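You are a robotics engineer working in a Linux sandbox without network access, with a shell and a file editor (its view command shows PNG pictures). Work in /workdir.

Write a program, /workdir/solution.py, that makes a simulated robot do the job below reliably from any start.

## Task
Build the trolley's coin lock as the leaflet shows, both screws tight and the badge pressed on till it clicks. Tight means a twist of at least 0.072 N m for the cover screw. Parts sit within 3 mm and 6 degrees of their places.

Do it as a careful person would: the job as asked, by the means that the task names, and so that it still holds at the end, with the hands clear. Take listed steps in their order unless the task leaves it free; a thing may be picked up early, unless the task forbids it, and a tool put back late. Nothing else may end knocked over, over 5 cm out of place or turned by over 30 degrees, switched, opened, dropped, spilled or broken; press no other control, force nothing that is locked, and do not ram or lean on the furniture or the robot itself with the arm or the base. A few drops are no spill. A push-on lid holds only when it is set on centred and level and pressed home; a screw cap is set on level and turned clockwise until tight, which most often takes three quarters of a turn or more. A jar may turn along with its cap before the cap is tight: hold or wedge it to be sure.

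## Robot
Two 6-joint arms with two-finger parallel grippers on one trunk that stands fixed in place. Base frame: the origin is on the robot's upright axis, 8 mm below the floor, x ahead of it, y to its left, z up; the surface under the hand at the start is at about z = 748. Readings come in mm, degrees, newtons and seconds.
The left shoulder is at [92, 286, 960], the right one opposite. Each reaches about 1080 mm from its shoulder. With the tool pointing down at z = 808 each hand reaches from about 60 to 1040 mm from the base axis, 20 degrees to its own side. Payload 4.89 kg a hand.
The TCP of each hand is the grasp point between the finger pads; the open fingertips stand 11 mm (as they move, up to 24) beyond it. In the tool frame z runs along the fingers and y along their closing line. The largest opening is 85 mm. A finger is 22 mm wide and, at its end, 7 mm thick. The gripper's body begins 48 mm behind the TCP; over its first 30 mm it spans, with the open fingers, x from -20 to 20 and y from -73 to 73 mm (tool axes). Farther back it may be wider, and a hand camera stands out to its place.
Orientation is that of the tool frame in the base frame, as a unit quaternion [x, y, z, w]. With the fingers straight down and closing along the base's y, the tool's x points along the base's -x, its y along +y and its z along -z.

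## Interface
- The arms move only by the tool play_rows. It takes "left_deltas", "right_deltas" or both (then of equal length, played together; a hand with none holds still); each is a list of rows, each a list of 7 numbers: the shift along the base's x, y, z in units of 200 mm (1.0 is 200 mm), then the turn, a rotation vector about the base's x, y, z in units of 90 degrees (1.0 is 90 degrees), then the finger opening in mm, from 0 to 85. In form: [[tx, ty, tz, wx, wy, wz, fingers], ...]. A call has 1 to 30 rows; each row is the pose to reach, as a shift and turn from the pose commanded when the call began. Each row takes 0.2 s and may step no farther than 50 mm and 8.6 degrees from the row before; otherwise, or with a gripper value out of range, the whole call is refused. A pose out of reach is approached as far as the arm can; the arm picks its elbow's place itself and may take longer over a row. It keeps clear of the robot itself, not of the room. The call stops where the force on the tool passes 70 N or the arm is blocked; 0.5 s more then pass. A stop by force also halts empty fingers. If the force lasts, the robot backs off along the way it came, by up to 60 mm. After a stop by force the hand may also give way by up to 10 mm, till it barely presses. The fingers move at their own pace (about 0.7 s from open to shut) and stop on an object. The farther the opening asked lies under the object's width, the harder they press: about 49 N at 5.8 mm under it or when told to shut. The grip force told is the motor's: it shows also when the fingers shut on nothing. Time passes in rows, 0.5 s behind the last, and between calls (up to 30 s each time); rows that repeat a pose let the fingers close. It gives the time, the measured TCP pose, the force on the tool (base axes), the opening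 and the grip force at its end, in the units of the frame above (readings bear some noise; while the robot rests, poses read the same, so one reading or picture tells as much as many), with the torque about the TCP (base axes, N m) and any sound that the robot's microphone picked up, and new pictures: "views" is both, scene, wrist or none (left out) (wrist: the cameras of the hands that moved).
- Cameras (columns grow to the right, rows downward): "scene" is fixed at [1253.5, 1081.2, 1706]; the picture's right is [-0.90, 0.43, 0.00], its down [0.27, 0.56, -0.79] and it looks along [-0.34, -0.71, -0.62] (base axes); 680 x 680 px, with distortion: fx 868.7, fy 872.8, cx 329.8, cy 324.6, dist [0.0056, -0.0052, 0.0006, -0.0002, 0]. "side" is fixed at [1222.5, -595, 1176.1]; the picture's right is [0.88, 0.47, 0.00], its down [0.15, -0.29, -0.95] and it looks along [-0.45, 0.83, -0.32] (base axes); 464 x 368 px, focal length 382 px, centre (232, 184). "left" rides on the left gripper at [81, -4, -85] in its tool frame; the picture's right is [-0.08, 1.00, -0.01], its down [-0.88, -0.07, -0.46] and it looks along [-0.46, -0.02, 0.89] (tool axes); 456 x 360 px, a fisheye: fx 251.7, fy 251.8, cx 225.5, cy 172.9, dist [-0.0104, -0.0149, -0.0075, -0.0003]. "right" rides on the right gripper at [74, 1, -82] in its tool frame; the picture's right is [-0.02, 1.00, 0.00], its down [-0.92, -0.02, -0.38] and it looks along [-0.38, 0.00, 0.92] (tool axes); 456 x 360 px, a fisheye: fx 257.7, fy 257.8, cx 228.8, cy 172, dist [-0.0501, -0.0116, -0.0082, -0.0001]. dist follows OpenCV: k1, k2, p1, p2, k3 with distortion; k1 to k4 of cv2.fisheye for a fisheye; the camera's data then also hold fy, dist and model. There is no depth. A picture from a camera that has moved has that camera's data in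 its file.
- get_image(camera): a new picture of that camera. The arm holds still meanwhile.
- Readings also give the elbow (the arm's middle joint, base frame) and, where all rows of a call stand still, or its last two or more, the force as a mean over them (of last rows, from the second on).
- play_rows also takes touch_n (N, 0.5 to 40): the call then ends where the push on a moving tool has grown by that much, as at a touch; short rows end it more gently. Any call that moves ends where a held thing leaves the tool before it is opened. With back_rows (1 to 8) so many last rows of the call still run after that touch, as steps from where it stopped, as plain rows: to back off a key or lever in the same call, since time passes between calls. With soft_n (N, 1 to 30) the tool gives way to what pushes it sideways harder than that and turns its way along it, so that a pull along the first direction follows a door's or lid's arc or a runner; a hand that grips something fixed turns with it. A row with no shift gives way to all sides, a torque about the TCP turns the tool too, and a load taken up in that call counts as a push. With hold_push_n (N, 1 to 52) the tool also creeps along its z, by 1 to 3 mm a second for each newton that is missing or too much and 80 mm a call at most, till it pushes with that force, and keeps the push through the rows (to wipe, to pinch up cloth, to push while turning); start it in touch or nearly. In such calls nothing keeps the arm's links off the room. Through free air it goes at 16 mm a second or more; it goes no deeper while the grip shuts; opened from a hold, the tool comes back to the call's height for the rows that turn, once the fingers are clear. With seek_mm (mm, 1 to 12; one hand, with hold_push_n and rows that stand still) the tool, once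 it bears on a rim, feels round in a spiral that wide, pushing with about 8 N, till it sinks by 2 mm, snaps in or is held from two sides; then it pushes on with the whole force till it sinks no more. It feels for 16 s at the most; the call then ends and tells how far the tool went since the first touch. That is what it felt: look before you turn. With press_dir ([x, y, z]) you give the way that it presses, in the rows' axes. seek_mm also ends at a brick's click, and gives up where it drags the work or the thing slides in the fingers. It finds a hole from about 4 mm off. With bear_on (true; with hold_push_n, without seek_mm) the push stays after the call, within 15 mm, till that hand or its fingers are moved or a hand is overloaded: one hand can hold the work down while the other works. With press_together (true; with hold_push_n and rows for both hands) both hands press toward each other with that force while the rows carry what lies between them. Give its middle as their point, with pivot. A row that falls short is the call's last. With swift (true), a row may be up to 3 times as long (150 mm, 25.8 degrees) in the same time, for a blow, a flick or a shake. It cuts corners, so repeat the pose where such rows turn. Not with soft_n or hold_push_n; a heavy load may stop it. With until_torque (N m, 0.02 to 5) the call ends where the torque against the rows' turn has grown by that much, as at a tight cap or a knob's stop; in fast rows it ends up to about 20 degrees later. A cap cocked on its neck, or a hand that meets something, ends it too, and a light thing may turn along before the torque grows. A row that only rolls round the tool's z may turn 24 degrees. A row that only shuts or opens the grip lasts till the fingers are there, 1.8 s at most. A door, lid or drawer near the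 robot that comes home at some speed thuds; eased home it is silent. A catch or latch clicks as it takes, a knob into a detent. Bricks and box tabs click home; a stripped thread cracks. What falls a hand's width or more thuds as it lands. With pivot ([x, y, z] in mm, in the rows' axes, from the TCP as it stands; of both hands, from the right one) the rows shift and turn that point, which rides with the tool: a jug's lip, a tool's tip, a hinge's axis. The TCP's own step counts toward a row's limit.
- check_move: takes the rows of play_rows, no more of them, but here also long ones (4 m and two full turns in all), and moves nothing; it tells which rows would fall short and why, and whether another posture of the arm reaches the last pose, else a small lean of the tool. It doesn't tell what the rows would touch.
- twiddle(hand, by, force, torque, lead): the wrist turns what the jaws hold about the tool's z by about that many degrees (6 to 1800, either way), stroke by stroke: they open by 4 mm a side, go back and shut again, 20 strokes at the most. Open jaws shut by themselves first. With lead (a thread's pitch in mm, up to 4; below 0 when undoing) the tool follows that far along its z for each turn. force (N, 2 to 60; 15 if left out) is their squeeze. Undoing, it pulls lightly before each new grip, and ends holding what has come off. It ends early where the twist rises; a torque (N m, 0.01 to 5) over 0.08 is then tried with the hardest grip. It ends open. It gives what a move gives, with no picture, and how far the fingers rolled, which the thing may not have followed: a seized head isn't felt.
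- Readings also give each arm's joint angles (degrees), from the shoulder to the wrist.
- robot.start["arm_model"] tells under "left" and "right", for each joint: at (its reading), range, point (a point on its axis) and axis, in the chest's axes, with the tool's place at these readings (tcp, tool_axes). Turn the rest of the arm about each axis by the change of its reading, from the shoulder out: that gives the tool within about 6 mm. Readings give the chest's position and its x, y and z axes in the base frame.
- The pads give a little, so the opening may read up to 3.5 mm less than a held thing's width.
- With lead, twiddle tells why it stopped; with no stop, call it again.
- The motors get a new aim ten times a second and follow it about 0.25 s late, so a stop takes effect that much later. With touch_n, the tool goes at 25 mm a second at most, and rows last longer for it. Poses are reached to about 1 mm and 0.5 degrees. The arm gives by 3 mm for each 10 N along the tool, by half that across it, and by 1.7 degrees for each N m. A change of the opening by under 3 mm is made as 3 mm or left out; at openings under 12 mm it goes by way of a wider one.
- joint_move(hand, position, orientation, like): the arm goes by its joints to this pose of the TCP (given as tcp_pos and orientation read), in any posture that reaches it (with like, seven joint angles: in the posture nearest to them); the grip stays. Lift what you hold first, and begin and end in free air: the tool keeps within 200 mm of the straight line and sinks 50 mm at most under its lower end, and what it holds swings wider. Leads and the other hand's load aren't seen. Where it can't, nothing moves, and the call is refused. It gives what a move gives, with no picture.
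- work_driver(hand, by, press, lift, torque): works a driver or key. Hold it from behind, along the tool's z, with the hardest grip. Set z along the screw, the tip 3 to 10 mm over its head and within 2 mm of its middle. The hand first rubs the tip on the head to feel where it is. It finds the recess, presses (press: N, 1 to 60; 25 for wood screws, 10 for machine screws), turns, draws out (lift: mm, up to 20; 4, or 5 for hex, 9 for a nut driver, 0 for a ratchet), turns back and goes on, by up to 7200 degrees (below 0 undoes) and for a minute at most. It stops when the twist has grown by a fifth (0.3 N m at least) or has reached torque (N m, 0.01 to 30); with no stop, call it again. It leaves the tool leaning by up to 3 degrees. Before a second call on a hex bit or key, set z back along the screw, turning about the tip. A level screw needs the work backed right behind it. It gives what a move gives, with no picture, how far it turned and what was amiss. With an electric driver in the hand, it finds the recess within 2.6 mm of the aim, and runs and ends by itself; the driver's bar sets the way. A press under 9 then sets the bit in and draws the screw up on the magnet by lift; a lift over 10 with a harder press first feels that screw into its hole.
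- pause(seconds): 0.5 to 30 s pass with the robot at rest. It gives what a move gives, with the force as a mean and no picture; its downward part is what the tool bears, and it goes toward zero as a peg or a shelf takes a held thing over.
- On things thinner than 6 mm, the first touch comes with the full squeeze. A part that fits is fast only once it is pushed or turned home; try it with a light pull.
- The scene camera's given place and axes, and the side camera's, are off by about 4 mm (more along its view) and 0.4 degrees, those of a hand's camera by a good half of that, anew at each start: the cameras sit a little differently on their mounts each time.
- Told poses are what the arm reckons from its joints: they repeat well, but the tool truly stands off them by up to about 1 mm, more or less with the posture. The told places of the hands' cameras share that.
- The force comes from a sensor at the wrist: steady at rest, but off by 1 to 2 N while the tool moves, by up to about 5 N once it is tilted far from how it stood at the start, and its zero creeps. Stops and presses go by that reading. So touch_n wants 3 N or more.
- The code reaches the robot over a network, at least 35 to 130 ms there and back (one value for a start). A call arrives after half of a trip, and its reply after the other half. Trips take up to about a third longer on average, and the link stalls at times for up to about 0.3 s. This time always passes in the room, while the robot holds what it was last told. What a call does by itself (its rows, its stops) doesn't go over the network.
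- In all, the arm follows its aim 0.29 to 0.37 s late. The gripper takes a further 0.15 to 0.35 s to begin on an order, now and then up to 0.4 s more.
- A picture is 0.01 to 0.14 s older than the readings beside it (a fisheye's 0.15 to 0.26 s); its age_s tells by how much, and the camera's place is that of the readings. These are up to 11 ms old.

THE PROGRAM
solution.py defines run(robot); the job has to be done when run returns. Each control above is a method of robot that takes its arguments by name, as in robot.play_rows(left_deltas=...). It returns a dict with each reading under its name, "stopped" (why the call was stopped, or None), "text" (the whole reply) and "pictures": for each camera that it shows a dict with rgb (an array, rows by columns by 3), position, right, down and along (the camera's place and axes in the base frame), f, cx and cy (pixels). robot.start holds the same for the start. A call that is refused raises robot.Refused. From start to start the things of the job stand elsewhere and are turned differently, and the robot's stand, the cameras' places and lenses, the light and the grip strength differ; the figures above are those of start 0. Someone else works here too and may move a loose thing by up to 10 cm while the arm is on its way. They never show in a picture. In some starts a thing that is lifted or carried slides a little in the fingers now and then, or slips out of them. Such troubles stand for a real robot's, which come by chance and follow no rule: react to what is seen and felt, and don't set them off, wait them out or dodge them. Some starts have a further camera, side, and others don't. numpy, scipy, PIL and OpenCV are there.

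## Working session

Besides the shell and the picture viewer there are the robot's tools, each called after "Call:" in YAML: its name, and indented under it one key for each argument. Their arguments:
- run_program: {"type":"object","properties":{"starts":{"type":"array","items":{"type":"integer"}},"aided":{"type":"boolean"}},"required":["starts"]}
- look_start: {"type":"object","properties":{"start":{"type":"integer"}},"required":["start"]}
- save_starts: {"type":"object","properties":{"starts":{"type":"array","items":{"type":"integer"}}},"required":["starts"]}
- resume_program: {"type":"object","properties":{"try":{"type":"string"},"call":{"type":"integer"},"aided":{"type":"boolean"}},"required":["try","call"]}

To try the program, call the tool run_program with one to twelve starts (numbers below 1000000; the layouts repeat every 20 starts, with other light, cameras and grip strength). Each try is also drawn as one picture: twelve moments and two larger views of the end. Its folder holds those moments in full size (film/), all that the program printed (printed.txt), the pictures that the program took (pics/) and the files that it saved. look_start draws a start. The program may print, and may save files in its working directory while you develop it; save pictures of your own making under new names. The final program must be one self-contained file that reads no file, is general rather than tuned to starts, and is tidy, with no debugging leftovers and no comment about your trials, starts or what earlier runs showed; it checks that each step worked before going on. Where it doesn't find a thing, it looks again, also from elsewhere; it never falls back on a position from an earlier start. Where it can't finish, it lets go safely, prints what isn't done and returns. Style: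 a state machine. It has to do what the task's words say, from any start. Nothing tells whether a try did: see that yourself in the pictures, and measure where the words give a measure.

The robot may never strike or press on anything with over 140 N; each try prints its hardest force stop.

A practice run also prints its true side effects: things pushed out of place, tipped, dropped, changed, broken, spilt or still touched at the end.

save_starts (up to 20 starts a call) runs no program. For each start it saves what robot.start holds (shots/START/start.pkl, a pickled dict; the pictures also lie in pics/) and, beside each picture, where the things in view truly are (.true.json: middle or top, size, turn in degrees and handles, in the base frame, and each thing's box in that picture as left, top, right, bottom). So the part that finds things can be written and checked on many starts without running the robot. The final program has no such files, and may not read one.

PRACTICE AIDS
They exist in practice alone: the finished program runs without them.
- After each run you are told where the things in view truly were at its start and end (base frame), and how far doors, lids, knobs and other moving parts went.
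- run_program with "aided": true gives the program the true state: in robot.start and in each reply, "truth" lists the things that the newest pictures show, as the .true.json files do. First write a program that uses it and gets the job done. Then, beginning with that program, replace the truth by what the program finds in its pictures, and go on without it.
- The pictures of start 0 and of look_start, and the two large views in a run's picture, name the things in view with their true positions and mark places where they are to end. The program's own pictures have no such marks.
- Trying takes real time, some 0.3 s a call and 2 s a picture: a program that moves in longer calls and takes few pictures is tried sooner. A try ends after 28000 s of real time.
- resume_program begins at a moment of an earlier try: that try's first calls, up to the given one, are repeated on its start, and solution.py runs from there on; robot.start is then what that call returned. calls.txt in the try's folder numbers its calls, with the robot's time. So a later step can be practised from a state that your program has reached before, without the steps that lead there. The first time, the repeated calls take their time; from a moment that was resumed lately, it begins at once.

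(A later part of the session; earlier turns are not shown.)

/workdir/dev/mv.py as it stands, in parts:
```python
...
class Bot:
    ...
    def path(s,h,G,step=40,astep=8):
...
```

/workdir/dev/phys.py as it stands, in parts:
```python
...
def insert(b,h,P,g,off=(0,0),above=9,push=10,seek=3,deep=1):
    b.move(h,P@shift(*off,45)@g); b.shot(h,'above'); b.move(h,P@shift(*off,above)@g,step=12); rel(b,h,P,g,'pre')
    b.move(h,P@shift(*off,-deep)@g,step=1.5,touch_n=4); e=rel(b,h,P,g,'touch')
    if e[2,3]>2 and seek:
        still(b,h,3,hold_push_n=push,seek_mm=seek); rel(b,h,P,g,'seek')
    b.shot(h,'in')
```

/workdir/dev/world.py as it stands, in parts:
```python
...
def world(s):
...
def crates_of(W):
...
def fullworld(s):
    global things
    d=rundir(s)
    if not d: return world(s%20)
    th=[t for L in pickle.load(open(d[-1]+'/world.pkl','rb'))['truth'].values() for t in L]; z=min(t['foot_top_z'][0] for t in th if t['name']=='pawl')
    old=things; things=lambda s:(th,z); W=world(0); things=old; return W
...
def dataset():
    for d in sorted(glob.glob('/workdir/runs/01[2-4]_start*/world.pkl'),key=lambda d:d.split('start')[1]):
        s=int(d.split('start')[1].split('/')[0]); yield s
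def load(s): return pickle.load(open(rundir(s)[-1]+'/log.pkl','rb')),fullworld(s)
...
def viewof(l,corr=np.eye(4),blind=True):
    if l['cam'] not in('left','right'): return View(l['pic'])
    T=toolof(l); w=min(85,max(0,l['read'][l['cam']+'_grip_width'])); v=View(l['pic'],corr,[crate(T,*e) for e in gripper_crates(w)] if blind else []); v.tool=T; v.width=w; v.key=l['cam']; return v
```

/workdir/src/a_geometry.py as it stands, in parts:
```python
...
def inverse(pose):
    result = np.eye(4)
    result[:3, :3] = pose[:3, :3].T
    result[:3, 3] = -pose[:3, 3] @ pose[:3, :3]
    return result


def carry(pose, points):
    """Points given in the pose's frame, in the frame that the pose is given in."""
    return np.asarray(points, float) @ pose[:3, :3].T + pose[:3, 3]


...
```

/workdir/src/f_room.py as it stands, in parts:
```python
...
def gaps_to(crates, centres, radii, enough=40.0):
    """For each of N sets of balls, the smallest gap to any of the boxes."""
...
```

View /workdir/tmp/a.png

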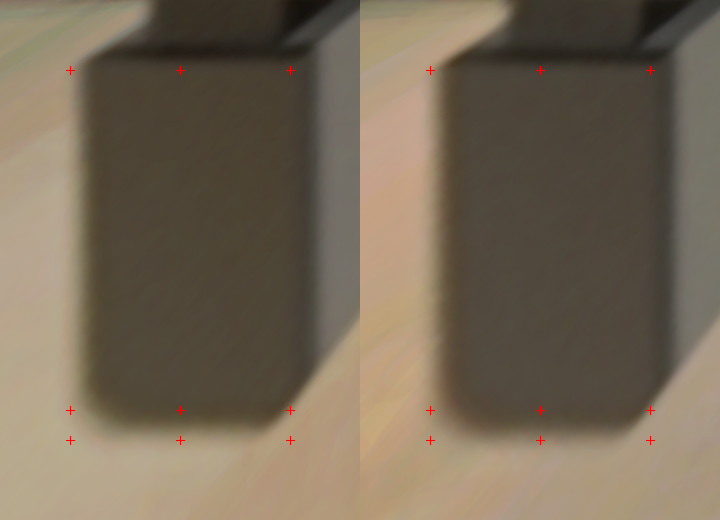

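```bash
cd /workdir
cat > tmp/t.py <<'E'
import sys; sys.path.insert(0,'dev')
from world import *
for s in dataset():
    W=fullworld(s); L,w=W['leaflet']; C=crates_of(W)
    d=min(gaps_to(C['cartons'],carry(T,sh.middle)[None,None],0,500.)[0] for n,sh,T in W['parts'])
    print(s,[(T[:2,3].tolist(),sz) for T,sz in W['cartons']],'nearest part %.0f'%d,'leaf',(inverse(W['housing'])@L)[:2,3].round(),w,W['lt']['size'])
E
python tmp/t.py
```

```text
40 [([585.0, -382.0], [216.0, 144.0, 109.0])] nearest part 277 leaf [-131. -142.] 436.0 [436.0, 200.0, 275.0]
41 [([681.0, -355.0], [200.0, 148.0, 109.0])] nearest part 155 leaf [-91. -72.] 440.0 [440.0, 202.0, 278.0]
42 [([644.0, -315.0], [196.0, 161.0, 107.0])] nearest part 197 leaf [-140.  -78.] 436.0 [436.0, 200.0, 275.0]
43 [([550.0, 486.0], [188.0, 157.0, 77.0]), ([556.0, -428.0], [187.0, 147.0, 107.0])] nearest part 163 leaf [-100.  -67.] 433.0 [433.0, 199.0, 274.0]
44 [([500.0, -533.0], [210.0, 149.0, 111.0]), ([582.0, 483.0], [202.0, 142.0, 86.0])] nearest part 219 leaf [-103. -142.] 402.0 [402.0, 184.0, 254.0]
45 [([623.0, -366.0], [205.0, 160.0, 114.0])] nearest part 123 leaf [-131.    2.] 430.0 [430.0, 197.0, 272.0]
46 [([567.0, -445.0], [187.0, 145.0, 108.0]), ([490.0, 555.0], [201.0, 162.0, 84.0])] nearest part 242 leaf [-109. -121.] 407.0 [407.0, 187.0, 257.0]
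47 [([570.0, 484.0], [198.0, 147.0, 76.0]), ([448.0, -551.0], [202.0, 139.0, 107.0])] nearest part 242 leaf [-150.  -64.] 428.0 [428.0, 196.0, 271.0]
48 [([643.0, -318.0], [189.0, 161.0, 110.0]), ([401.0, 590.0], [193.0, 148.0, 75.0])] nearest part 201 leaf [-139.   13.] 402.0 [402.0, 184.0, 254.0]
49 [([560.0, -481.0], [189.0, 155.0, 118.0]), ([550.0, 525.0], [214.0, 142.0, 74.0])] nearest part 227 leaf [-147.   17.] 439.0 [439.0, 201.0, 277.0]
50 [([488.0, -496.0], [196.0, 159.0, 110.0]), ([611.0, 476.0], [194.0, 144.0, 80.0])] nearest part 130 leaf [-84. -62.] 424.0 [424.0, 194.0, 268.0]
```

Call:
run_program:
  starts: [51,52,53,54,55,56,57,58,59]
  aided: true

```text
start 51: the program ran to its end; ended at 173 s after 96 calls; force stops 0; side effects: none; picture: runs/014_start51/film.png
truly, at the start (base frame, mm): coin drawer middle [993.0, -52.0, 755.0], turned 106.0 degrees; locking slide middle [711.0, -32.0, 755.0], turned -103.0 degrees; chain anchor middle [933.0, -128.0, 755.0], turned 145.0 degrees; pawl buffer middle [858.0, 336.0, 759.0], turned 97.0 degrees; pawl middle [816.0, -73.0, 753.0], turned 59.0 degrees; pawl buffer middle [852.0, 381.0, 759.0], turned 97.0 degrees; pawl middle [759.0, 506.0, 753.0], turned 3.0 degrees; guide plate middle [976.0, -230.0, 753.0], turned 106.0 degrees; lock cover middle [656.0, 312.0, 762.0], turned 105.0 degrees; cover screw middle [869.0, 247.0, 767.0], turned 97.0 degrees; cover screw middle [863.0, 291.0, 767.0], turned 97.0 degrees; coin badge middle [830.0, -144.0, 753.0], turned 162.0 degrees; leaflet middle [566.0, 25.0, 878.0], turned 97.0 degrees; electric cross screwdriver middle [695.0, 433.0, 907.0], turned 97.0 degrees; cross screwdriver middle [681.0, 517.0, 849.0], turned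 97.0 degrees; way bar (green end pushed in: it drives in; red: o middle [699.0, 434.0, 856.0], slid to 5.0 (shut -5.0, open 5.0)
truly, at the end (base frame, mm): coin drawer middle [993.0, -52.0, 755.0], turned 106.0 degrees; locking slide middle [711.0, -32.0, 755.0], turned -103.0 degrees; chain anchor middle [933.0, -128.0, 755.0], turned 145.0 degrees; pawl buffer middle [858.0, 336.0, 759.0], turned 97.0 degrees; pawl middle [816.0, -73.0, 753.0], turned 59.0 degrees; pawl buffer middle [852.0, 381.0, 759.0], turned 97.0 degrees; pawl middle [759.0, 506.0, 753.0], turned 3.0 degrees; guide plate middle [976.0, -230.0, 753.0], turned 106.0 degrees; lock cover middle [656.0, 312.0, 762.0], turned 105.0 degrees; cover screw middle [869.0, 247.0, 767.0], turned 97.0 degrees; cover screw middle [863.0, 291.0, 767.0], turned 97.0 degrees; coin badge middle [830.0, -144.0, 753.0], turned 162.0 degrees; electric cross screwdriver middle [695.0, 433.0, 907.0], turned 97.0 degrees; cross screwdriver middle [681.0, 517.0, 849.0], turned 97.0 degrees; way bar (green end pushed in: it drives in; red: o middle [699.0, 434.0, 856.0], slid to 5.0 (shut -5.0, open 5.0); stock carton middle [618.0, -409.0, 801.0], turned 111.0 degrees
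truly, parts that move: way bar (green end pushed in: it drives in; red: o slides from -5 (shut) to 5 (open) mm: 5 at the start, 5 to 5 on the way, 5 at the end; electric cross screwdriver shaft turns from 0 (shut) to 360 (open) degrees: 0 at the start, 0 to 0 on the way, 0 at the end

start 52: the program ran to its end; ended at 179 s after 97 calls; force stops 0; side effects: none; picture: runs/014_start52/film.png
truly, at the start (base frame, mm): coin drawer middle [1018.0, -88.0, 746.0], turned 94.0 degrees; locking slide middle [929.0, -153.0, 746.0], turned 124.0 degrees; chain anchor middle [794.0, 464.0, 746.0], turned -179.0 degrees; pawl buffer middle [882.0, 294.0, 749.0], turned 95.0 degrees; pawl middle [744.0, -50.0, 743.0], turned 77.0 degrees; pawl buffer middle [878.0, 339.0, 749.0], turned 95.0 degrees; pawl middle [836.0, -146.0, 743.0], turned -68.0 degrees; guide plate middle [830.0, -243.0, 743.0], turned 72.0 degrees; lock cover middle [795.0, 283.0, 752.0], turned 74.0 degrees; cover screw middle [890.0, 204.0, 758.0], turned 95.0 degrees; cover screw middle [886.0, 249.0, 758.0], turned 95.0 degrees; coin badge middle [752.0, -129.0, 744.0], turned -161.0 degrees; electric cross screwdriver middle [723.0, 398.0, 897.0], turned 95.0 degrees; way bar (green end pushed in: it drives in; red: o middle [728.0, 398.0, 847.0], slid to 5.0 (shut -5.0, open 5.0); cross screwdriver middle [713.0, 482.0, 839.0], turned 95.0 degrees; electric cross screwdriver shaft middle [722.0, 398.0, 793.0], turned to 0.0 degrees (shut 0.0, open 360.0)
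truly, at the end (base frame, mm): coin drawer middle [1018.0, -88.0, 746.0], turned 94.0 degrees; locking slide middle [929.0, -153.0, 746.0], turned 124.0 degrees; chain anchor middle [794.0, 464.0, 746.0], turned -179.0 degrees; pawl buffer middle [882.0, 294.0, 749.0], turned 95.0 degrees; pawl middle [744.0, -50.0, 743.0], turned 77.0 degrees; pawl buffer middle [878.0, 339.0, 749.0], turned 95.0 degrees; pawl middle [836.0, -146.0, 743.0], turned -68.0 degrees; guide plate middle [830.0, -243.0, 743.0], turned 72.0 degrees; lock cover middle [766.0, 290.0, 752.0], turned 75.0 degrees; cover screw middle [890.0, 204.0, 758.0], turned 95.0 degrees; cover screw middle [886.0, 249.0, 758.0], turned 95.0 degrees; coin badge middle [752.0, -129.0, 744.0], turned -161.0 degrees; electric cross screwdriver middle [723.0, 398.0, 897.0], turned 95.0 degrees; cross screwdriver middle [713.0, 482.0, 839.0], turned 95.0 degrees; stock carton middle [575.0, -467.0, 791.0], turned 93.0 degrees; way bar (green end pushed in: it drives in; red: o middle [728.0, 398.0, 847.0], slid to 5.0 (shut -5.0, open 5.0)
truly, parts that move: way bar (green end pushed in: it drives in; red: o slides from -5 (shut) to 5 (open) mm: 5 at the start, 5 to 5 on the way, 5 at the end; electric cross screwdriver shaft turns from 0 (shut) to 360 (open) degrees: 0 at the start, 0 to 0 on the way, 0 at the end

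start 53: the program ran to its end; ended at 168 s after 96 calls; force stops 0; side effects: none; picture: runs/014_start53/film.png
truly, at the start (base frame, mm): coin drawer middle [809.0, -208.0, 746.0], turned 71.0 degrees; locking slide middle [718.0, -168.0, 746.0], turned 64.0 degrees; chain anchor middle [913.0, -216.0, 746.0], turned 66.0 degrees; pawl buffer middle [894.0, 211.0, 750.0], turned 88.0 degrees; pawl middle [850.0, -112.0, 744.0], turned 105.0 degrees; pawl buffer middle [895.0, 256.0, 750.0], turned 88.0 degrees; pawl middle [796.0, -349.0, 744.0], turned 72.0 degrees; guide plate middle [725.0, -346.0, 744.0], turned 88.0 degrees; lock cover middle [774.0, 184.0, 753.0], turned 65.0 degrees; cover screw middle [891.0, 121.0, 759.0], turned 88.0 degrees; cover screw middle [893.0, 166.0, 759.0], turned 88.0 degrees; coin badge middle [983.0, 238.0, 744.0], turned 142.0 degrees; electric cross screwdriver middle [748.0, 332.0, 898.0], turned 88.0 degrees; way bar (green end pushed in: it drives in; red: o middle [753.0, 332.0, 847.0], slid to 5.0 (shut -5.0, open 5.0); cross screwdriver middle [748.0, 417.0, 840.0], turned 88.0 degrees; stock carton middle [522.0, -450.0, 794.0], turned 125.0 degrees
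truly, at the end (base frame, mm): coin drawer middle [809.0, -208.0, 746.0], turned 71.0 degrees; locking slide middle [718.0, -168.0, 746.0], turned 64.0 degrees; chain anchor middle [913.0, -216.0, 746.0], turned 66.0 degrees; pawl buffer middle [894.0, 211.0, 750.0], turned 88.0 degrees; pawl middle [850.0, -112.0, 744.0], turned 105.0 degrees; pawl buffer middle [895.0, 256.0, 750.0], turned 88.0 degrees; pawl middle [796.0, -349.0, 744.0], turned 72.0 degrees; guide plate middle [725.0, -346.0, 744.0], turned 88.0 degrees; lock cover middle [774.0, 184.0, 753.0], turned 65.0 degrees; cover screw middle [891.0, 121.0, 759.0], turned 88.0 degrees; cover screw middle [893.0, 166.0, 759.0], turned 88.0 degrees; coin badge middle [983.0, 238.0, 744.0], turned 142.0 degrees; stock carton middle [522.0, -450.0, 794.0], turned 125.0 degrees; electric cross screwdriver middle [748.0, 332.0, 898.0], turned 88.0 degrees; stock carton middle [546.0, 493.0, 782.0], turned 53.0 degrees; cross screwdriver middle [748.0, 417.0, 840.0], turned 88.0 degrees
truly, parts that move: way bar (green end pushed in: it drives in; red: o slides from -5 (shut) to 5 (open) mm: 5 at the start, 5 to 5 on the way, 5 at the end; electric cross screwdriver shaft turns from 0 (shut) to 360 (open) degrees: 0 at the start, 0 to 0 on the way, 0 at the end

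start 54: the program ran to its end; ended at 175 s after 96 calls; force stops 0; side effects: none; picture: runs/014_start54/film.png
truly, at the start (base frame, mm): coin drawer middle [778.0, -83.0, 750.0], turned 92.0 degrees; locking slide middle [889.0, 65.0, 750.0], turned -119.0 degrees; chain anchor middle [1012.0, -121.0, 750.0], turned 132.0 degrees; pawl buffer middle [839.0, 348.0, 754.0], turned 98.0 degrees; pawl middle [801.0, -25.0, 748.0], turned -119.0 degrees; pawl buffer middle [833.0, 392.0, 754.0], turned 98.0 degrees; pawl middle [889.0, 2.0, 748.0], turned 76.0 degrees; guide plate middle [820.0, -172.0, 748.0], turned 101.0 degrees; lock cover middle [654.0, 318.0, 756.0], turned 75.0 degrees; cover screw middle [852.0, 259.0, 762.0], turned 98.0 degrees; cover screw middle [846.0, 303.0, 762.0], turned 98.0 degrees; coin badge middle [778.0, 391.0, 748.0], turned 90.0 degrees; electric cross screwdriver middle [675.0, 443.0, 902.0], turned 98.0 degrees; way bar (green end pushed in: it drives in; red: o middle [680.0, 443.0, 851.0], slid to 5.0 (shut -5.0, open 5.0); cross screwdriver middle [660.0, 526.0, 844.0], turned 98.0 degrees; electric cross screwdriver shaft middle [674.0, 442.0, 798.0], turned to 0.0 degrees (shut 0.0, open 360.0)
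truly, at the end (base frame, mm): coin drawer middle [778.0, -83.0, 750.0], turned 92.0 degrees; locking slide middle [889.0, 65.0, 750.0], turned -119.0 degrees; chain anchor middle [1012.0, -121.0, 750.0], turned 132.0 degrees; pawl buffer middle [839.0, 348.0, 754.0], turned 98.0 degrees; pawl middle [801.0, -25.0, 748.0], turned -119.0 degrees; pawl buffer middle [833.0, 392.0, 754.0], turned 98.0 degrees; pawl middle [889.0, 2.0, 748.0], turned 76.0 degrees; guide plate middle [820.0, -172.0, 748.0], turned 101.0 degrees; lock cover middle [654.0, 318.0, 756.0], turned 75.0 degrees; cover screw middle [852.0, 259.0, 762.0], turned 98.0 degrees; cover screw middle [846.0, 303.0, 762.0], turned 98.0 degrees; coin badge middle [778.0, 391.0, 748.0], turned 90.0 degrees; electric cross screwdriver middle [675.0, 443.0, 902.0], turned 98.0 degrees; cross screwdriver middle [660.0, 526.0, 844.0], turned 98.0 degrees; way bar (green end pushed in: it drives in; red: o middle [680.0, 443.0, 851.0], slid to 5.0 (shut -5.0, open 5.0); stock carton middle [588.0, -386.0, 799.0], turned 134.0 degrees
truly, parts that move: way bar (green end pushed in: it drives in; red: o slides from -5 (shut) to 5 (open) mm: 5 at the start, 5 to 5 on the way, 5 at the end; electric cross screwdriver shaft turns from 0 (shut) to 360 (open) degrees: 0 at the start, 0 to 0 on the way, 0 at the end

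start 55: the program ran to its end; ended at 181 s after 95 calls; force stops 0; side effects: none; picture: runs/014_start55/film.png
truly, at the start (base frame, mm): coin drawer middle [872.0, -172.0, 754.0], turned 66.0 degrees; locking slide middle [846.0, -369.0, 754.0], turned 68.0 degrees; chain anchor middle [807.0, 119.0, 754.0], turned 180.0 degrees; pawl buffer middle [903.0, 109.0, 758.0], turned 82.0 degrees; pawl middle [935.0, -288.0, 752.0], turned 39.0 degrees; pawl buffer middle [909.0, 154.0, 758.0], turned 82.0 degrees; pawl middle [782.0, -262.0, 752.0], turned 84.0 degrees; guide plate middle [700.0, -359.0, 752.0], turned 80.0 degrees; lock cover middle [684.0, 135.0, 761.0], turned 68.0 degrees; cover screw middle [891.0, 20.0, 766.0], turned 82.0 degrees; cover screw middle [897.0, 64.0, 766.0], turned 82.0 degrees; coin badge middle [718.0, -255.0, 752.0], turned -43.0 degrees; electric cross screwdriver middle [771.0, 245.0, 906.0], turned 82.0 degrees; leaflet middle [550.0, -166.0, 890.0], turned 80.0 degrees; way bar (green end pushed in: it drives in; red: o middle [776.0, 245.0, 855.0], slid to 5.0 (shut -5.0, open 5.0); cross screwdriver middle [780.0, 330.0, 848.0], turned 82.0 degrees
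truly, at the end (base frame, mm): coin drawer middle [872.0, -172.0, 754.0], turned 66.0 degrees; locking slide middle [846.0, -369.0, 754.0], turned 68.0 degrees; chain anchor middle [807.0, 119.0, 754.0], turned 180.0 degrees; pawl buffer middle [903.0, 109.0, 758.0], turned 82.0 degrees; pawl middle [935.0, -288.0, 752.0], turned 39.0 degrees; pawl buffer middle [909.0, 154.0, 758.0], turned 82.0 degrees; pawl middle [782.0, -262.0, 752.0], turned 84.0 degrees; guide plate middle [700.0, -359.0, 752.0], turned 80.0 degrees; lock cover middle [684.0, 135.0, 761.0], turned 68.0 degrees; cover screw middle [891.0, 20.0, 766.0], turned 82.0 degrees; cover screw middle [897.0, 64.0, 766.0], turned 82.0 degrees; coin badge middle [718.0, -255.0, 752.0], turned -43.0 degrees; stock carton middle [421.0, -520.0, 799.0], turned 82.0 degrees; stock carton middle [602.0, 458.0, 786.0], turned 86.0 degrees; leaflet middle [550.0, -166.0, 890.0], turned 80.0 degrees; electric cross screwdriver middle [771.0, 245.0, 906.0], turned 82.0 degrees
truly, parts that move: way bar (green end pushed in: it drives in; red: o slides from -5 (shut) to 5 (open) mm: 5 at the start, 5 to 5 on the way, 5 at the end; electric cross screwdriver shaft turns from 0 (shut) to 360 (open) degrees: 0 at the start, 0 to 0 on the way, 0 at the end
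route lock cover 4 1.3

start 56: the program ran to its end; ended at 173 s after 96 calls; force stops 0; side effects: none; picture: runs/014_start56/film.png
truly, at the start (base frame, mm): coin drawer middle [907.0, -189.0, 750.0], turned 98.0 degrees; locking slide middle [803.0, -317.0, 750.0], turned 84.0 degrees; chain anchor middle [825.0, -398.0, 750.0], turned 67.0 degrees; pawl buffer middle [919.0, 116.0, 754.0], turned 82.0 degrees; pawl middle [738.0, -212.0, 748.0], turned 45.0 degrees; pawl buffer middle [925.0, 161.0, 754.0], turned 82.0 degrees; pawl middle [714.0, -250.0, 748.0], turned 116.0 degrees; guide plate middle [746.0, -354.0, 748.0], turned 51.0 degrees; lock cover middle [688.0, 140.0, 757.0], turned 62.0 degrees; cover screw middle [906.0, 27.0, 762.0], turned 82.0 degrees; cover screw middle [912.0, 72.0, 762.0], turned 82.0 degrees; coin badge middle [864.0, 165.0, 748.0], turned 72.0 degrees; electric cross screwdriver middle [789.0, 254.0, 902.0], turned 82.0 degrees; leaflet middle [518.0, -223.0, 866.0], turned 80.0 degrees; way bar (green end pushed in: it drives in; red: o middle [793.0, 254.0, 851.0], slid to 5.0 (shut -5.0, open 5.0); cross screwdriver middle [799.0, 339.0, 844.0], turned 82.0 degrees
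truly, at the end (base frame, mm): coin drawer middle [907.0, -189.0, 750.0], turned 98.0 degrees; locking slide middle [803.0, -317.0, 750.0], turned 84.0 degrees; chain anchor middle [825.0, -398.0, 750.0], turned 67.0 degrees; pawl buffer middle [919.0, 116.0, 754.0], turned 82.0 degrees; pawl middle [738.0, -212.0, 748.0], turned 45.0 degrees; pawl buffer middle [925.0, 161.0, 754.0], turned 82.0 degrees; pawl middle [714.0, -250.0, 748.0], turned 116.0 degrees; guide plate middle [746.0, -354.0, 748.0], turned 51.0 degrees; lock cover middle [688.0, 140.0, 757.0], turned 62.0 degrees; cover screw middle [906.0, 27.0, 762.0], turned 82.0 degrees; cover screw middle [912.0, 72.0, 762.0], turned 82.0 degrees; coin badge middle [864.0, 165.0, 748.0], turned 72.0 degrees; stock carton middle [470.0, -533.0, 801.0], turned 77.0 degrees; leaflet middle [518.0, -223.0, 866.0], turned 80.0 degrees; stock carton middle [631.0, 465.0, 783.0], turned 73.0 degrees; electric cross screwdriver middle [789.0, 254.0, 902.0], turned 82.0 degrees
truly, parts that move: way bar (green end pushed in: it drives in; red: o slides from -5 (shut) to 5 (open) mm: 5 at the start, 5 to 5 on the way, 5 at the end; electric cross screwdriver shaft turns from 0 (shut) to 360 (open) degrees: 0 at the start, 0 to 0 on the way, 0 at the end

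start 57: the program ran to its end; ended at 175 s after 96 calls; force stops 0; side effects: none; picture: runs/014_start57/film.png
truly, at the start (base frame, mm): coin drawer middle [882.0, -286.0, 756.0], turned 106.0 degrees; locking slide middle [934.0, -401.0, 756.0], turned 63.0 degrees; chain anchor middle [938.0, 283.0, 756.0], turned -137.0 degrees; pawl buffer middle [914.0, 139.0, 760.0], turned 84.0 degrees; pawl middle [766.0, -214.0, 754.0], turned 72.0 degrees; pawl buffer middle [919.0, 183.0, 760.0], turned 84.0 degrees; pawl middle [797.0, -310.0, 754.0], turned 80.0 degrees; guide plate middle [688.0, -380.0, 754.0], turned 107.0 degrees; lock cover middle [785.0, 168.0, 762.0], turned 121.0 degrees; cover screw middle [905.0, 49.0, 768.0], turned 84.0 degrees; cover screw middle [909.0, 94.0, 768.0], turned 84.0 degrees; coin badge middle [988.0, -247.0, 754.0], turned -56.0 degrees; electric cross screwdriver middle [778.0, 271.0, 908.0], turned 84.0 degrees; leaflet middle [548.0, -56.0, 887.0], turned 77.0 degrees; stock carton middle [499.0, -503.0, 806.0], turned 121.0 degrees; way bar (green end pushed in: it drives in; red: o middle [783.0, 270.0, 857.0], slid to 5.0 (shut -5.0, open 5.0)
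truly, at the end (base frame, mm): coin drawer middle [882.0, -286.0, 756.0], turned 106.0 degrees; locking slide middle [934.0, -401.0, 756.0], turned 63.0 degrees; chain anchor middle [938.0, 283.0, 756.0], turned -137.0 degrees; pawl buffer middle [914.0, 139.0, 760.0], turned 84.0 degrees; pawl middle [766.0, -214.0, 754.0], turned 72.0 degrees; pawl buffer middle [919.0, 183.0, 760.0], turned 84.0 degrees; pawl middle [797.0, -310.0, 754.0], turned 80.0 degrees; guide plate middle [688.0, -380.0, 754.0], turned 107.0 degrees; lock cover middle [785.0, 168.0, 762.0], turned 121.0 degrees; cover screw middle [905.0, 49.0, 768.0], turned 84.0 degrees; cover screw middle [909.0, 94.0, 768.0], turned 84.0 degrees; coin badge middle [988.0, -247.0, 754.0], turned -56.0 degrees; stock carton middle [499.0, -503.0, 806.0], turned 121.0 degrees; stock carton middle [614.0, 481.0, 790.0], turned 28.0 degrees; electric cross screwdriver middle [778.0, 271.0, 908.0], turned 84.0 degrees; cross screwdriver middle [784.0, 356.0, 850.0], turned 84.0 degrees
truly, parts that move: way bar (green end pushed in: it drives in; red: o slides from -5 (shut) to 5 (open) mm: 5 at the start, 5 to 5 on the way, 5 at the end; electric cross screwdriver shaft turns from 0 (shut) to 360 (open) degrees: 0 at the start, 0 to 0 on the way, 0 at the end

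start 58: the program ran to its end; ended at 177 s after 95 calls; force stops 0; side effects: none; picture: runs/014_start58/film.png
truly, at the start (base frame, mm): coin drawer middle [868.0, 13.0, 740.0], turned 110.0 degrees; locking slide middle [896.0, -138.0, 740.0], turned 78.0 degrees; chain anchor middle [849.0, -93.0, 740.0], turned 85.0 degrees; pawl buffer middle [865.0, 302.0, 743.0], turned 94.0 degrees; pawl middle [789.0, 448.0, 738.0], turned -143.0 degrees; pawl buffer middle [862.0, 347.0, 743.0], turned 94.0 degrees; pawl middle [771.0, -150.0, 738.0], turned 104.0 degrees; guide plate middle [681.0, -157.0, 737.0], turned 75.0 degrees; lock cover middle [737.0, 319.0, 746.0], turned 103.0 degrees; cover screw middle [872.0, 213.0, 752.0], turned 94.0 degrees; cover screw middle [869.0, 257.0, 752.0], turned 94.0 degrees; coin badge middle [832.0, -130.0, 738.0], turned -3.0 degrees; electric cross screwdriver middle [708.0, 408.0, 891.0], turned 94.0 degrees; cross screwdriver middle [699.0, 493.0, 833.0], turned 94.0 degrees; way bar (green end pushed in: it drives in; red: o middle [713.0, 409.0, 841.0], slid to 5.0 (shut -5.0, open 5.0); electric cross screwdriver shaft middle [707.0, 408.0, 787.0], turned to 0.0 degrees (shut 0.0, open 360.0)
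truly, at the end (base frame, mm): coin drawer middle [868.0, 13.0, 740.0], turned 110.0 degrees; locking slide middle [896.0, -138.0, 740.0], turned 78.0 degrees; chain anchor middle [849.0, -93.0, 740.0], turned 85.0 degrees; pawl buffer middle [865.0, 302.0, 743.0], turned 94.0 degrees; pawl middle [789.0, 448.0, 738.0], turned -143.0 degrees; pawl buffer middle [862.0, 347.0, 743.0], turned 94.0 degrees; pawl middle [771.0, -150.0, 738.0], turned 104.0 degrees; guide plate middle [681.0, -157.0, 737.0], turned 75.0 degrees; lock cover middle [737.0, 319.0, 746.0], turned 103.0 degrees; cover screw middle [872.0, 213.0, 752.0], turned 94.0 degrees; cover screw middle [869.0, 257.0, 752.0], turned 94.0 degrees; coin badge middle [832.0, -130.0, 738.0], turned -3.0 degrees; electric cross screwdriver middle [708.0, 408.0, 891.0], turned 94.0 degrees; cross screwdriver middle [699.0, 493.0, 833.0], turned 94.0 degrees; stock carton middle [568.0, -424.0, 785.0], turned 71.0 degrees; way bar (green end pushed in: it drives in; red: o middle [713.0, 409.0, 841.0], slid to 5.0 (shut -5.0, open 5.0)
truly, parts that move: way bar (green end pushed in: it drives in; red: o slides from -5 (shut) to 5 (open) mm: 5 at the start, 5 to 5 on the way, 5 at the end; electric cross screwdriver shaft turns from 0 (shut) to 360 (open) degrees: 0 at the start, 0 to 0 on the way, 0 at the end

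start 59: the program ran to its end; ended at 197 s after 96 calls; force stops 0; side effects: none; picture: runs/014_start59/film.png
truly, at the start (base frame, mm): coin drawer middle [812.0, -239.0, 744.0], turned 114.0 degrees; locking slide middle [939.0, -146.0, 744.0], turned -69.0 degrees; chain anchor middle [778.0, -391.0, 744.0], turned 109.0 degrees; pawl buffer middle [923.0, 159.0, 747.0], turned 90.0 degrees; pawl middle [989.0, 155.0, 741.0], turned -37.0 degrees; pawl buffer middle [923.0, 204.0, 747.0], turned 90.0 degrees; pawl middle [712.0, -188.0, 741.0], turned 113.0 degrees; guide plate middle [944.0, -295.0, 741.0], turned 82.0 degrees; lock cover middle [684.0, 165.0, 750.0], turned 98.0 degrees; cover screw middle [922.0, 69.0, 756.0], turned 90.0 degrees; cover screw middle [923.0, 114.0, 756.0], turned 90.0 degrees; coin badge middle [1009.0, -273.0, 742.0], turned -14.0 degrees; electric cross screwdriver middle [775.0, 278.0, 895.0], turned 90.0 degrees; leaflet middle [557.0, -170.0, 876.0], turned 87.0 degrees; cross screwdriver middle [773.0, 363.0, 837.0], turned 90.0 degrees; way bar (green end pushed in: it drives in; red: o middle [780.0, 278.0, 845.0], slid to 5.0 (shut -5.0, open 5.0)
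truly, at the end (base frame, mm): coin drawer middle [812.0, -239.0, 744.0], turned 114.0 degrees; locking slide middle [939.0, -146.0, 744.0], turned -69.0 degrees; chain anchor middle [778.0, -391.0, 744.0], turned 109.0 degrees; pawl buffer middle [923.0, 159.0, 747.0], turned 90.0 degrees; pawl middle [989.0, 155.0, 741.0], turned -37.0 degrees; pawl buffer middle [923.0, 204.0, 747.0], turned 90.0 degrees; pawl middle [712.0, -188.0, 741.0], turned 113.0 degrees; guide plate middle [944.0, -295.0, 741.0], turned 82.0 degrees; lock cover middle [684.0, 165.0, 750.0], turned 98.0 degrees; cover screw middle [922.0, 69.0, 756.0], turned 90.0 degrees; cover screw middle [923.0, 114.0, 756.0], turned 90.0 degrees; coin badge middle [1009.0, -273.0, 742.0], turned -14.0 degrees; stock carton middle [529.0, -536.0, 791.0], turned 93.0 degrees; stock carton middle [557.0, 436.0, 774.0], turned 70.0 degrees; electric cross screwdriver middle [775.0, 278.0, 895.0], turned 90.0 degrees; cross screwdriver middle [773.0, 363.0, 837.0], turned 90.0 degrees
truly, parts that move: way bar (green end pushed in: it drives in; red: o slides from -5 (shut) to 5 (open) mm: 5 at the start, 5 to 5 on the way, 5 at the end; electric cross screwdriver shaft turns from 0 (shut) to 360 (open) degrees: 0 at the start, 0 to 0 on the way, 0 at the end
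route lock cover 4 1.5
```

```bash
cd /workdir && ls -la src dev tmp | head -100 && wc -l src/* dev/*.py
```

```text
dev:
total 52
drwxr-xr-x 3 agent agent 4096 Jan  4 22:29 .
drwxr-xr-x 9 agent agent 4096 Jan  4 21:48 ..
drwxr-xr-x 2 agent agent 4096 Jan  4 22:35 __pycache__
-rw-r--r-- 1 agent agent 7887 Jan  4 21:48 ba.py
-rw-r--r-- 1 agent agent 4133 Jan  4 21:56 camlib.py
-rw-r--r-- 1 agent agent 4850 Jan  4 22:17 collect.py
-rw-r--r-- 1 agent agent  355 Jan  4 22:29 lib.py
-rw-r--r-- 1 agent agent 2917 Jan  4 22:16 mv.py
-rw-r--r-- 1 agent agent 2161 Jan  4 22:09 phys.py
-rw-r--r-- 1 agent agent 3874 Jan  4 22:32 world.py

src:
total 68
drwxr-xr-x 2 agent agent 4096 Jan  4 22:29 .
drwxr-xr-x 9 agent agent 4096 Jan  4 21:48 ..
-rw-r--r-- 1 agent agent 2279 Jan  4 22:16 a_geometry.py
-rw-r--r-- 1 agent agent 6414 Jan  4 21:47 b_shapes.py
-rw-r--r-- 1 agent agent 3903 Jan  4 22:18 c_kinematics.py
-rw-r--r-- 1 agent agent 8480 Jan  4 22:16 d_view.py
-rw-r--r-- 1 agent agent 2697 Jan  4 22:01 e_things.py
-rw-r--r-- 1 agent agent 4800 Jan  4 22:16 f_room.py
-rw-r--r-- 1 agent agent 4446 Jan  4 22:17 g_arm.py
-rw-r--r-- 1 agent agent 3180 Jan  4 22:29 h_parts.py
-rw-r--r-- 1 agent agent 4755 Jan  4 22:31 i_grasps.py

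tmp:
total 15552
drwxr-xr-x 2 agent agent    4096 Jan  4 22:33 .
drwxr-xr-x 9 agent agent    4096 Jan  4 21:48 ..
-rw-r--r-- 1 agent agent  295677 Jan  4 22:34 a.png
-rw-r--r-- 1 agent agent    1947 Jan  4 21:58 a.py
-rw-r--r-- 1 agent agent     491 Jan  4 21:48 c25.pkl
-rw-r--r-- 1 agent agent     619 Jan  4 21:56 c33.pkl
-rw-r--r-- 1 agent agent    3686 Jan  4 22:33 cal.pkl
-rw-r--r-- 1 agent agent    3686 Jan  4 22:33 cal2.pkl
-rw-r--r-- 1 agent agent     825 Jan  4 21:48 h25.pkl
-rw-r--r-- 1 agent agent     874 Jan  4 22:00 lay.py
-rw-r--r-- 1 agent agent 1066907 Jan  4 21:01 leaf0.png
-rw-r--r-- 1 agent agent     528 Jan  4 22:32 o1
-rw-r--r-- 1 agent agent     369 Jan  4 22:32 o2
-rw-r--r-- 1 agent agent    1277 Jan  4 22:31 plan.py
-rw-r--r-- 1 agent agent 2486753 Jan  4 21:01 scenes0.png
-rw-r--r-- 1 agent agent 2736514 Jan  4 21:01 scenes1.png
-rw-r--r-- 1 agent agent 2449847 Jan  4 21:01 scenes2.png
-rw-r--r-- 1 agent agent 2378649 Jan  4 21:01 scenes3.png
-rw-r--r-- 1 agent agent 2394233 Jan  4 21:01 scenes4.png
-rw-r--r-- 1 agent agent     976 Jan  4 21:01 summ.py
-rw-r--r-- 1 agent agent    1192 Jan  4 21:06 summ2.py
-rw-r--r-- 1 agent agent     377 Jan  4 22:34 t.py
-rw-r--r-- 1 agent agent  914600 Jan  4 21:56 v.png
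-rw-r--r-- 1 agent agent 1115638 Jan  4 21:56 w.png
   77 src/a_geometry.py
  127 src/b_shapes.py
   64 src/c_kinematics.py
  158 src/d_view.py
   42 src/e_things.py
   97 src/f_room.py
  102 src/g_arm.py
   57 src/h_parts.py
   97 src/i_grasps.py
   98 dev/ba.py
   74 dev/camlib.py
   74 dev/collect.py
    8 dev/lib.py
   54 dev/mv.py
   33 dev/phys.py
   53 dev/world.py
 1215 total
```

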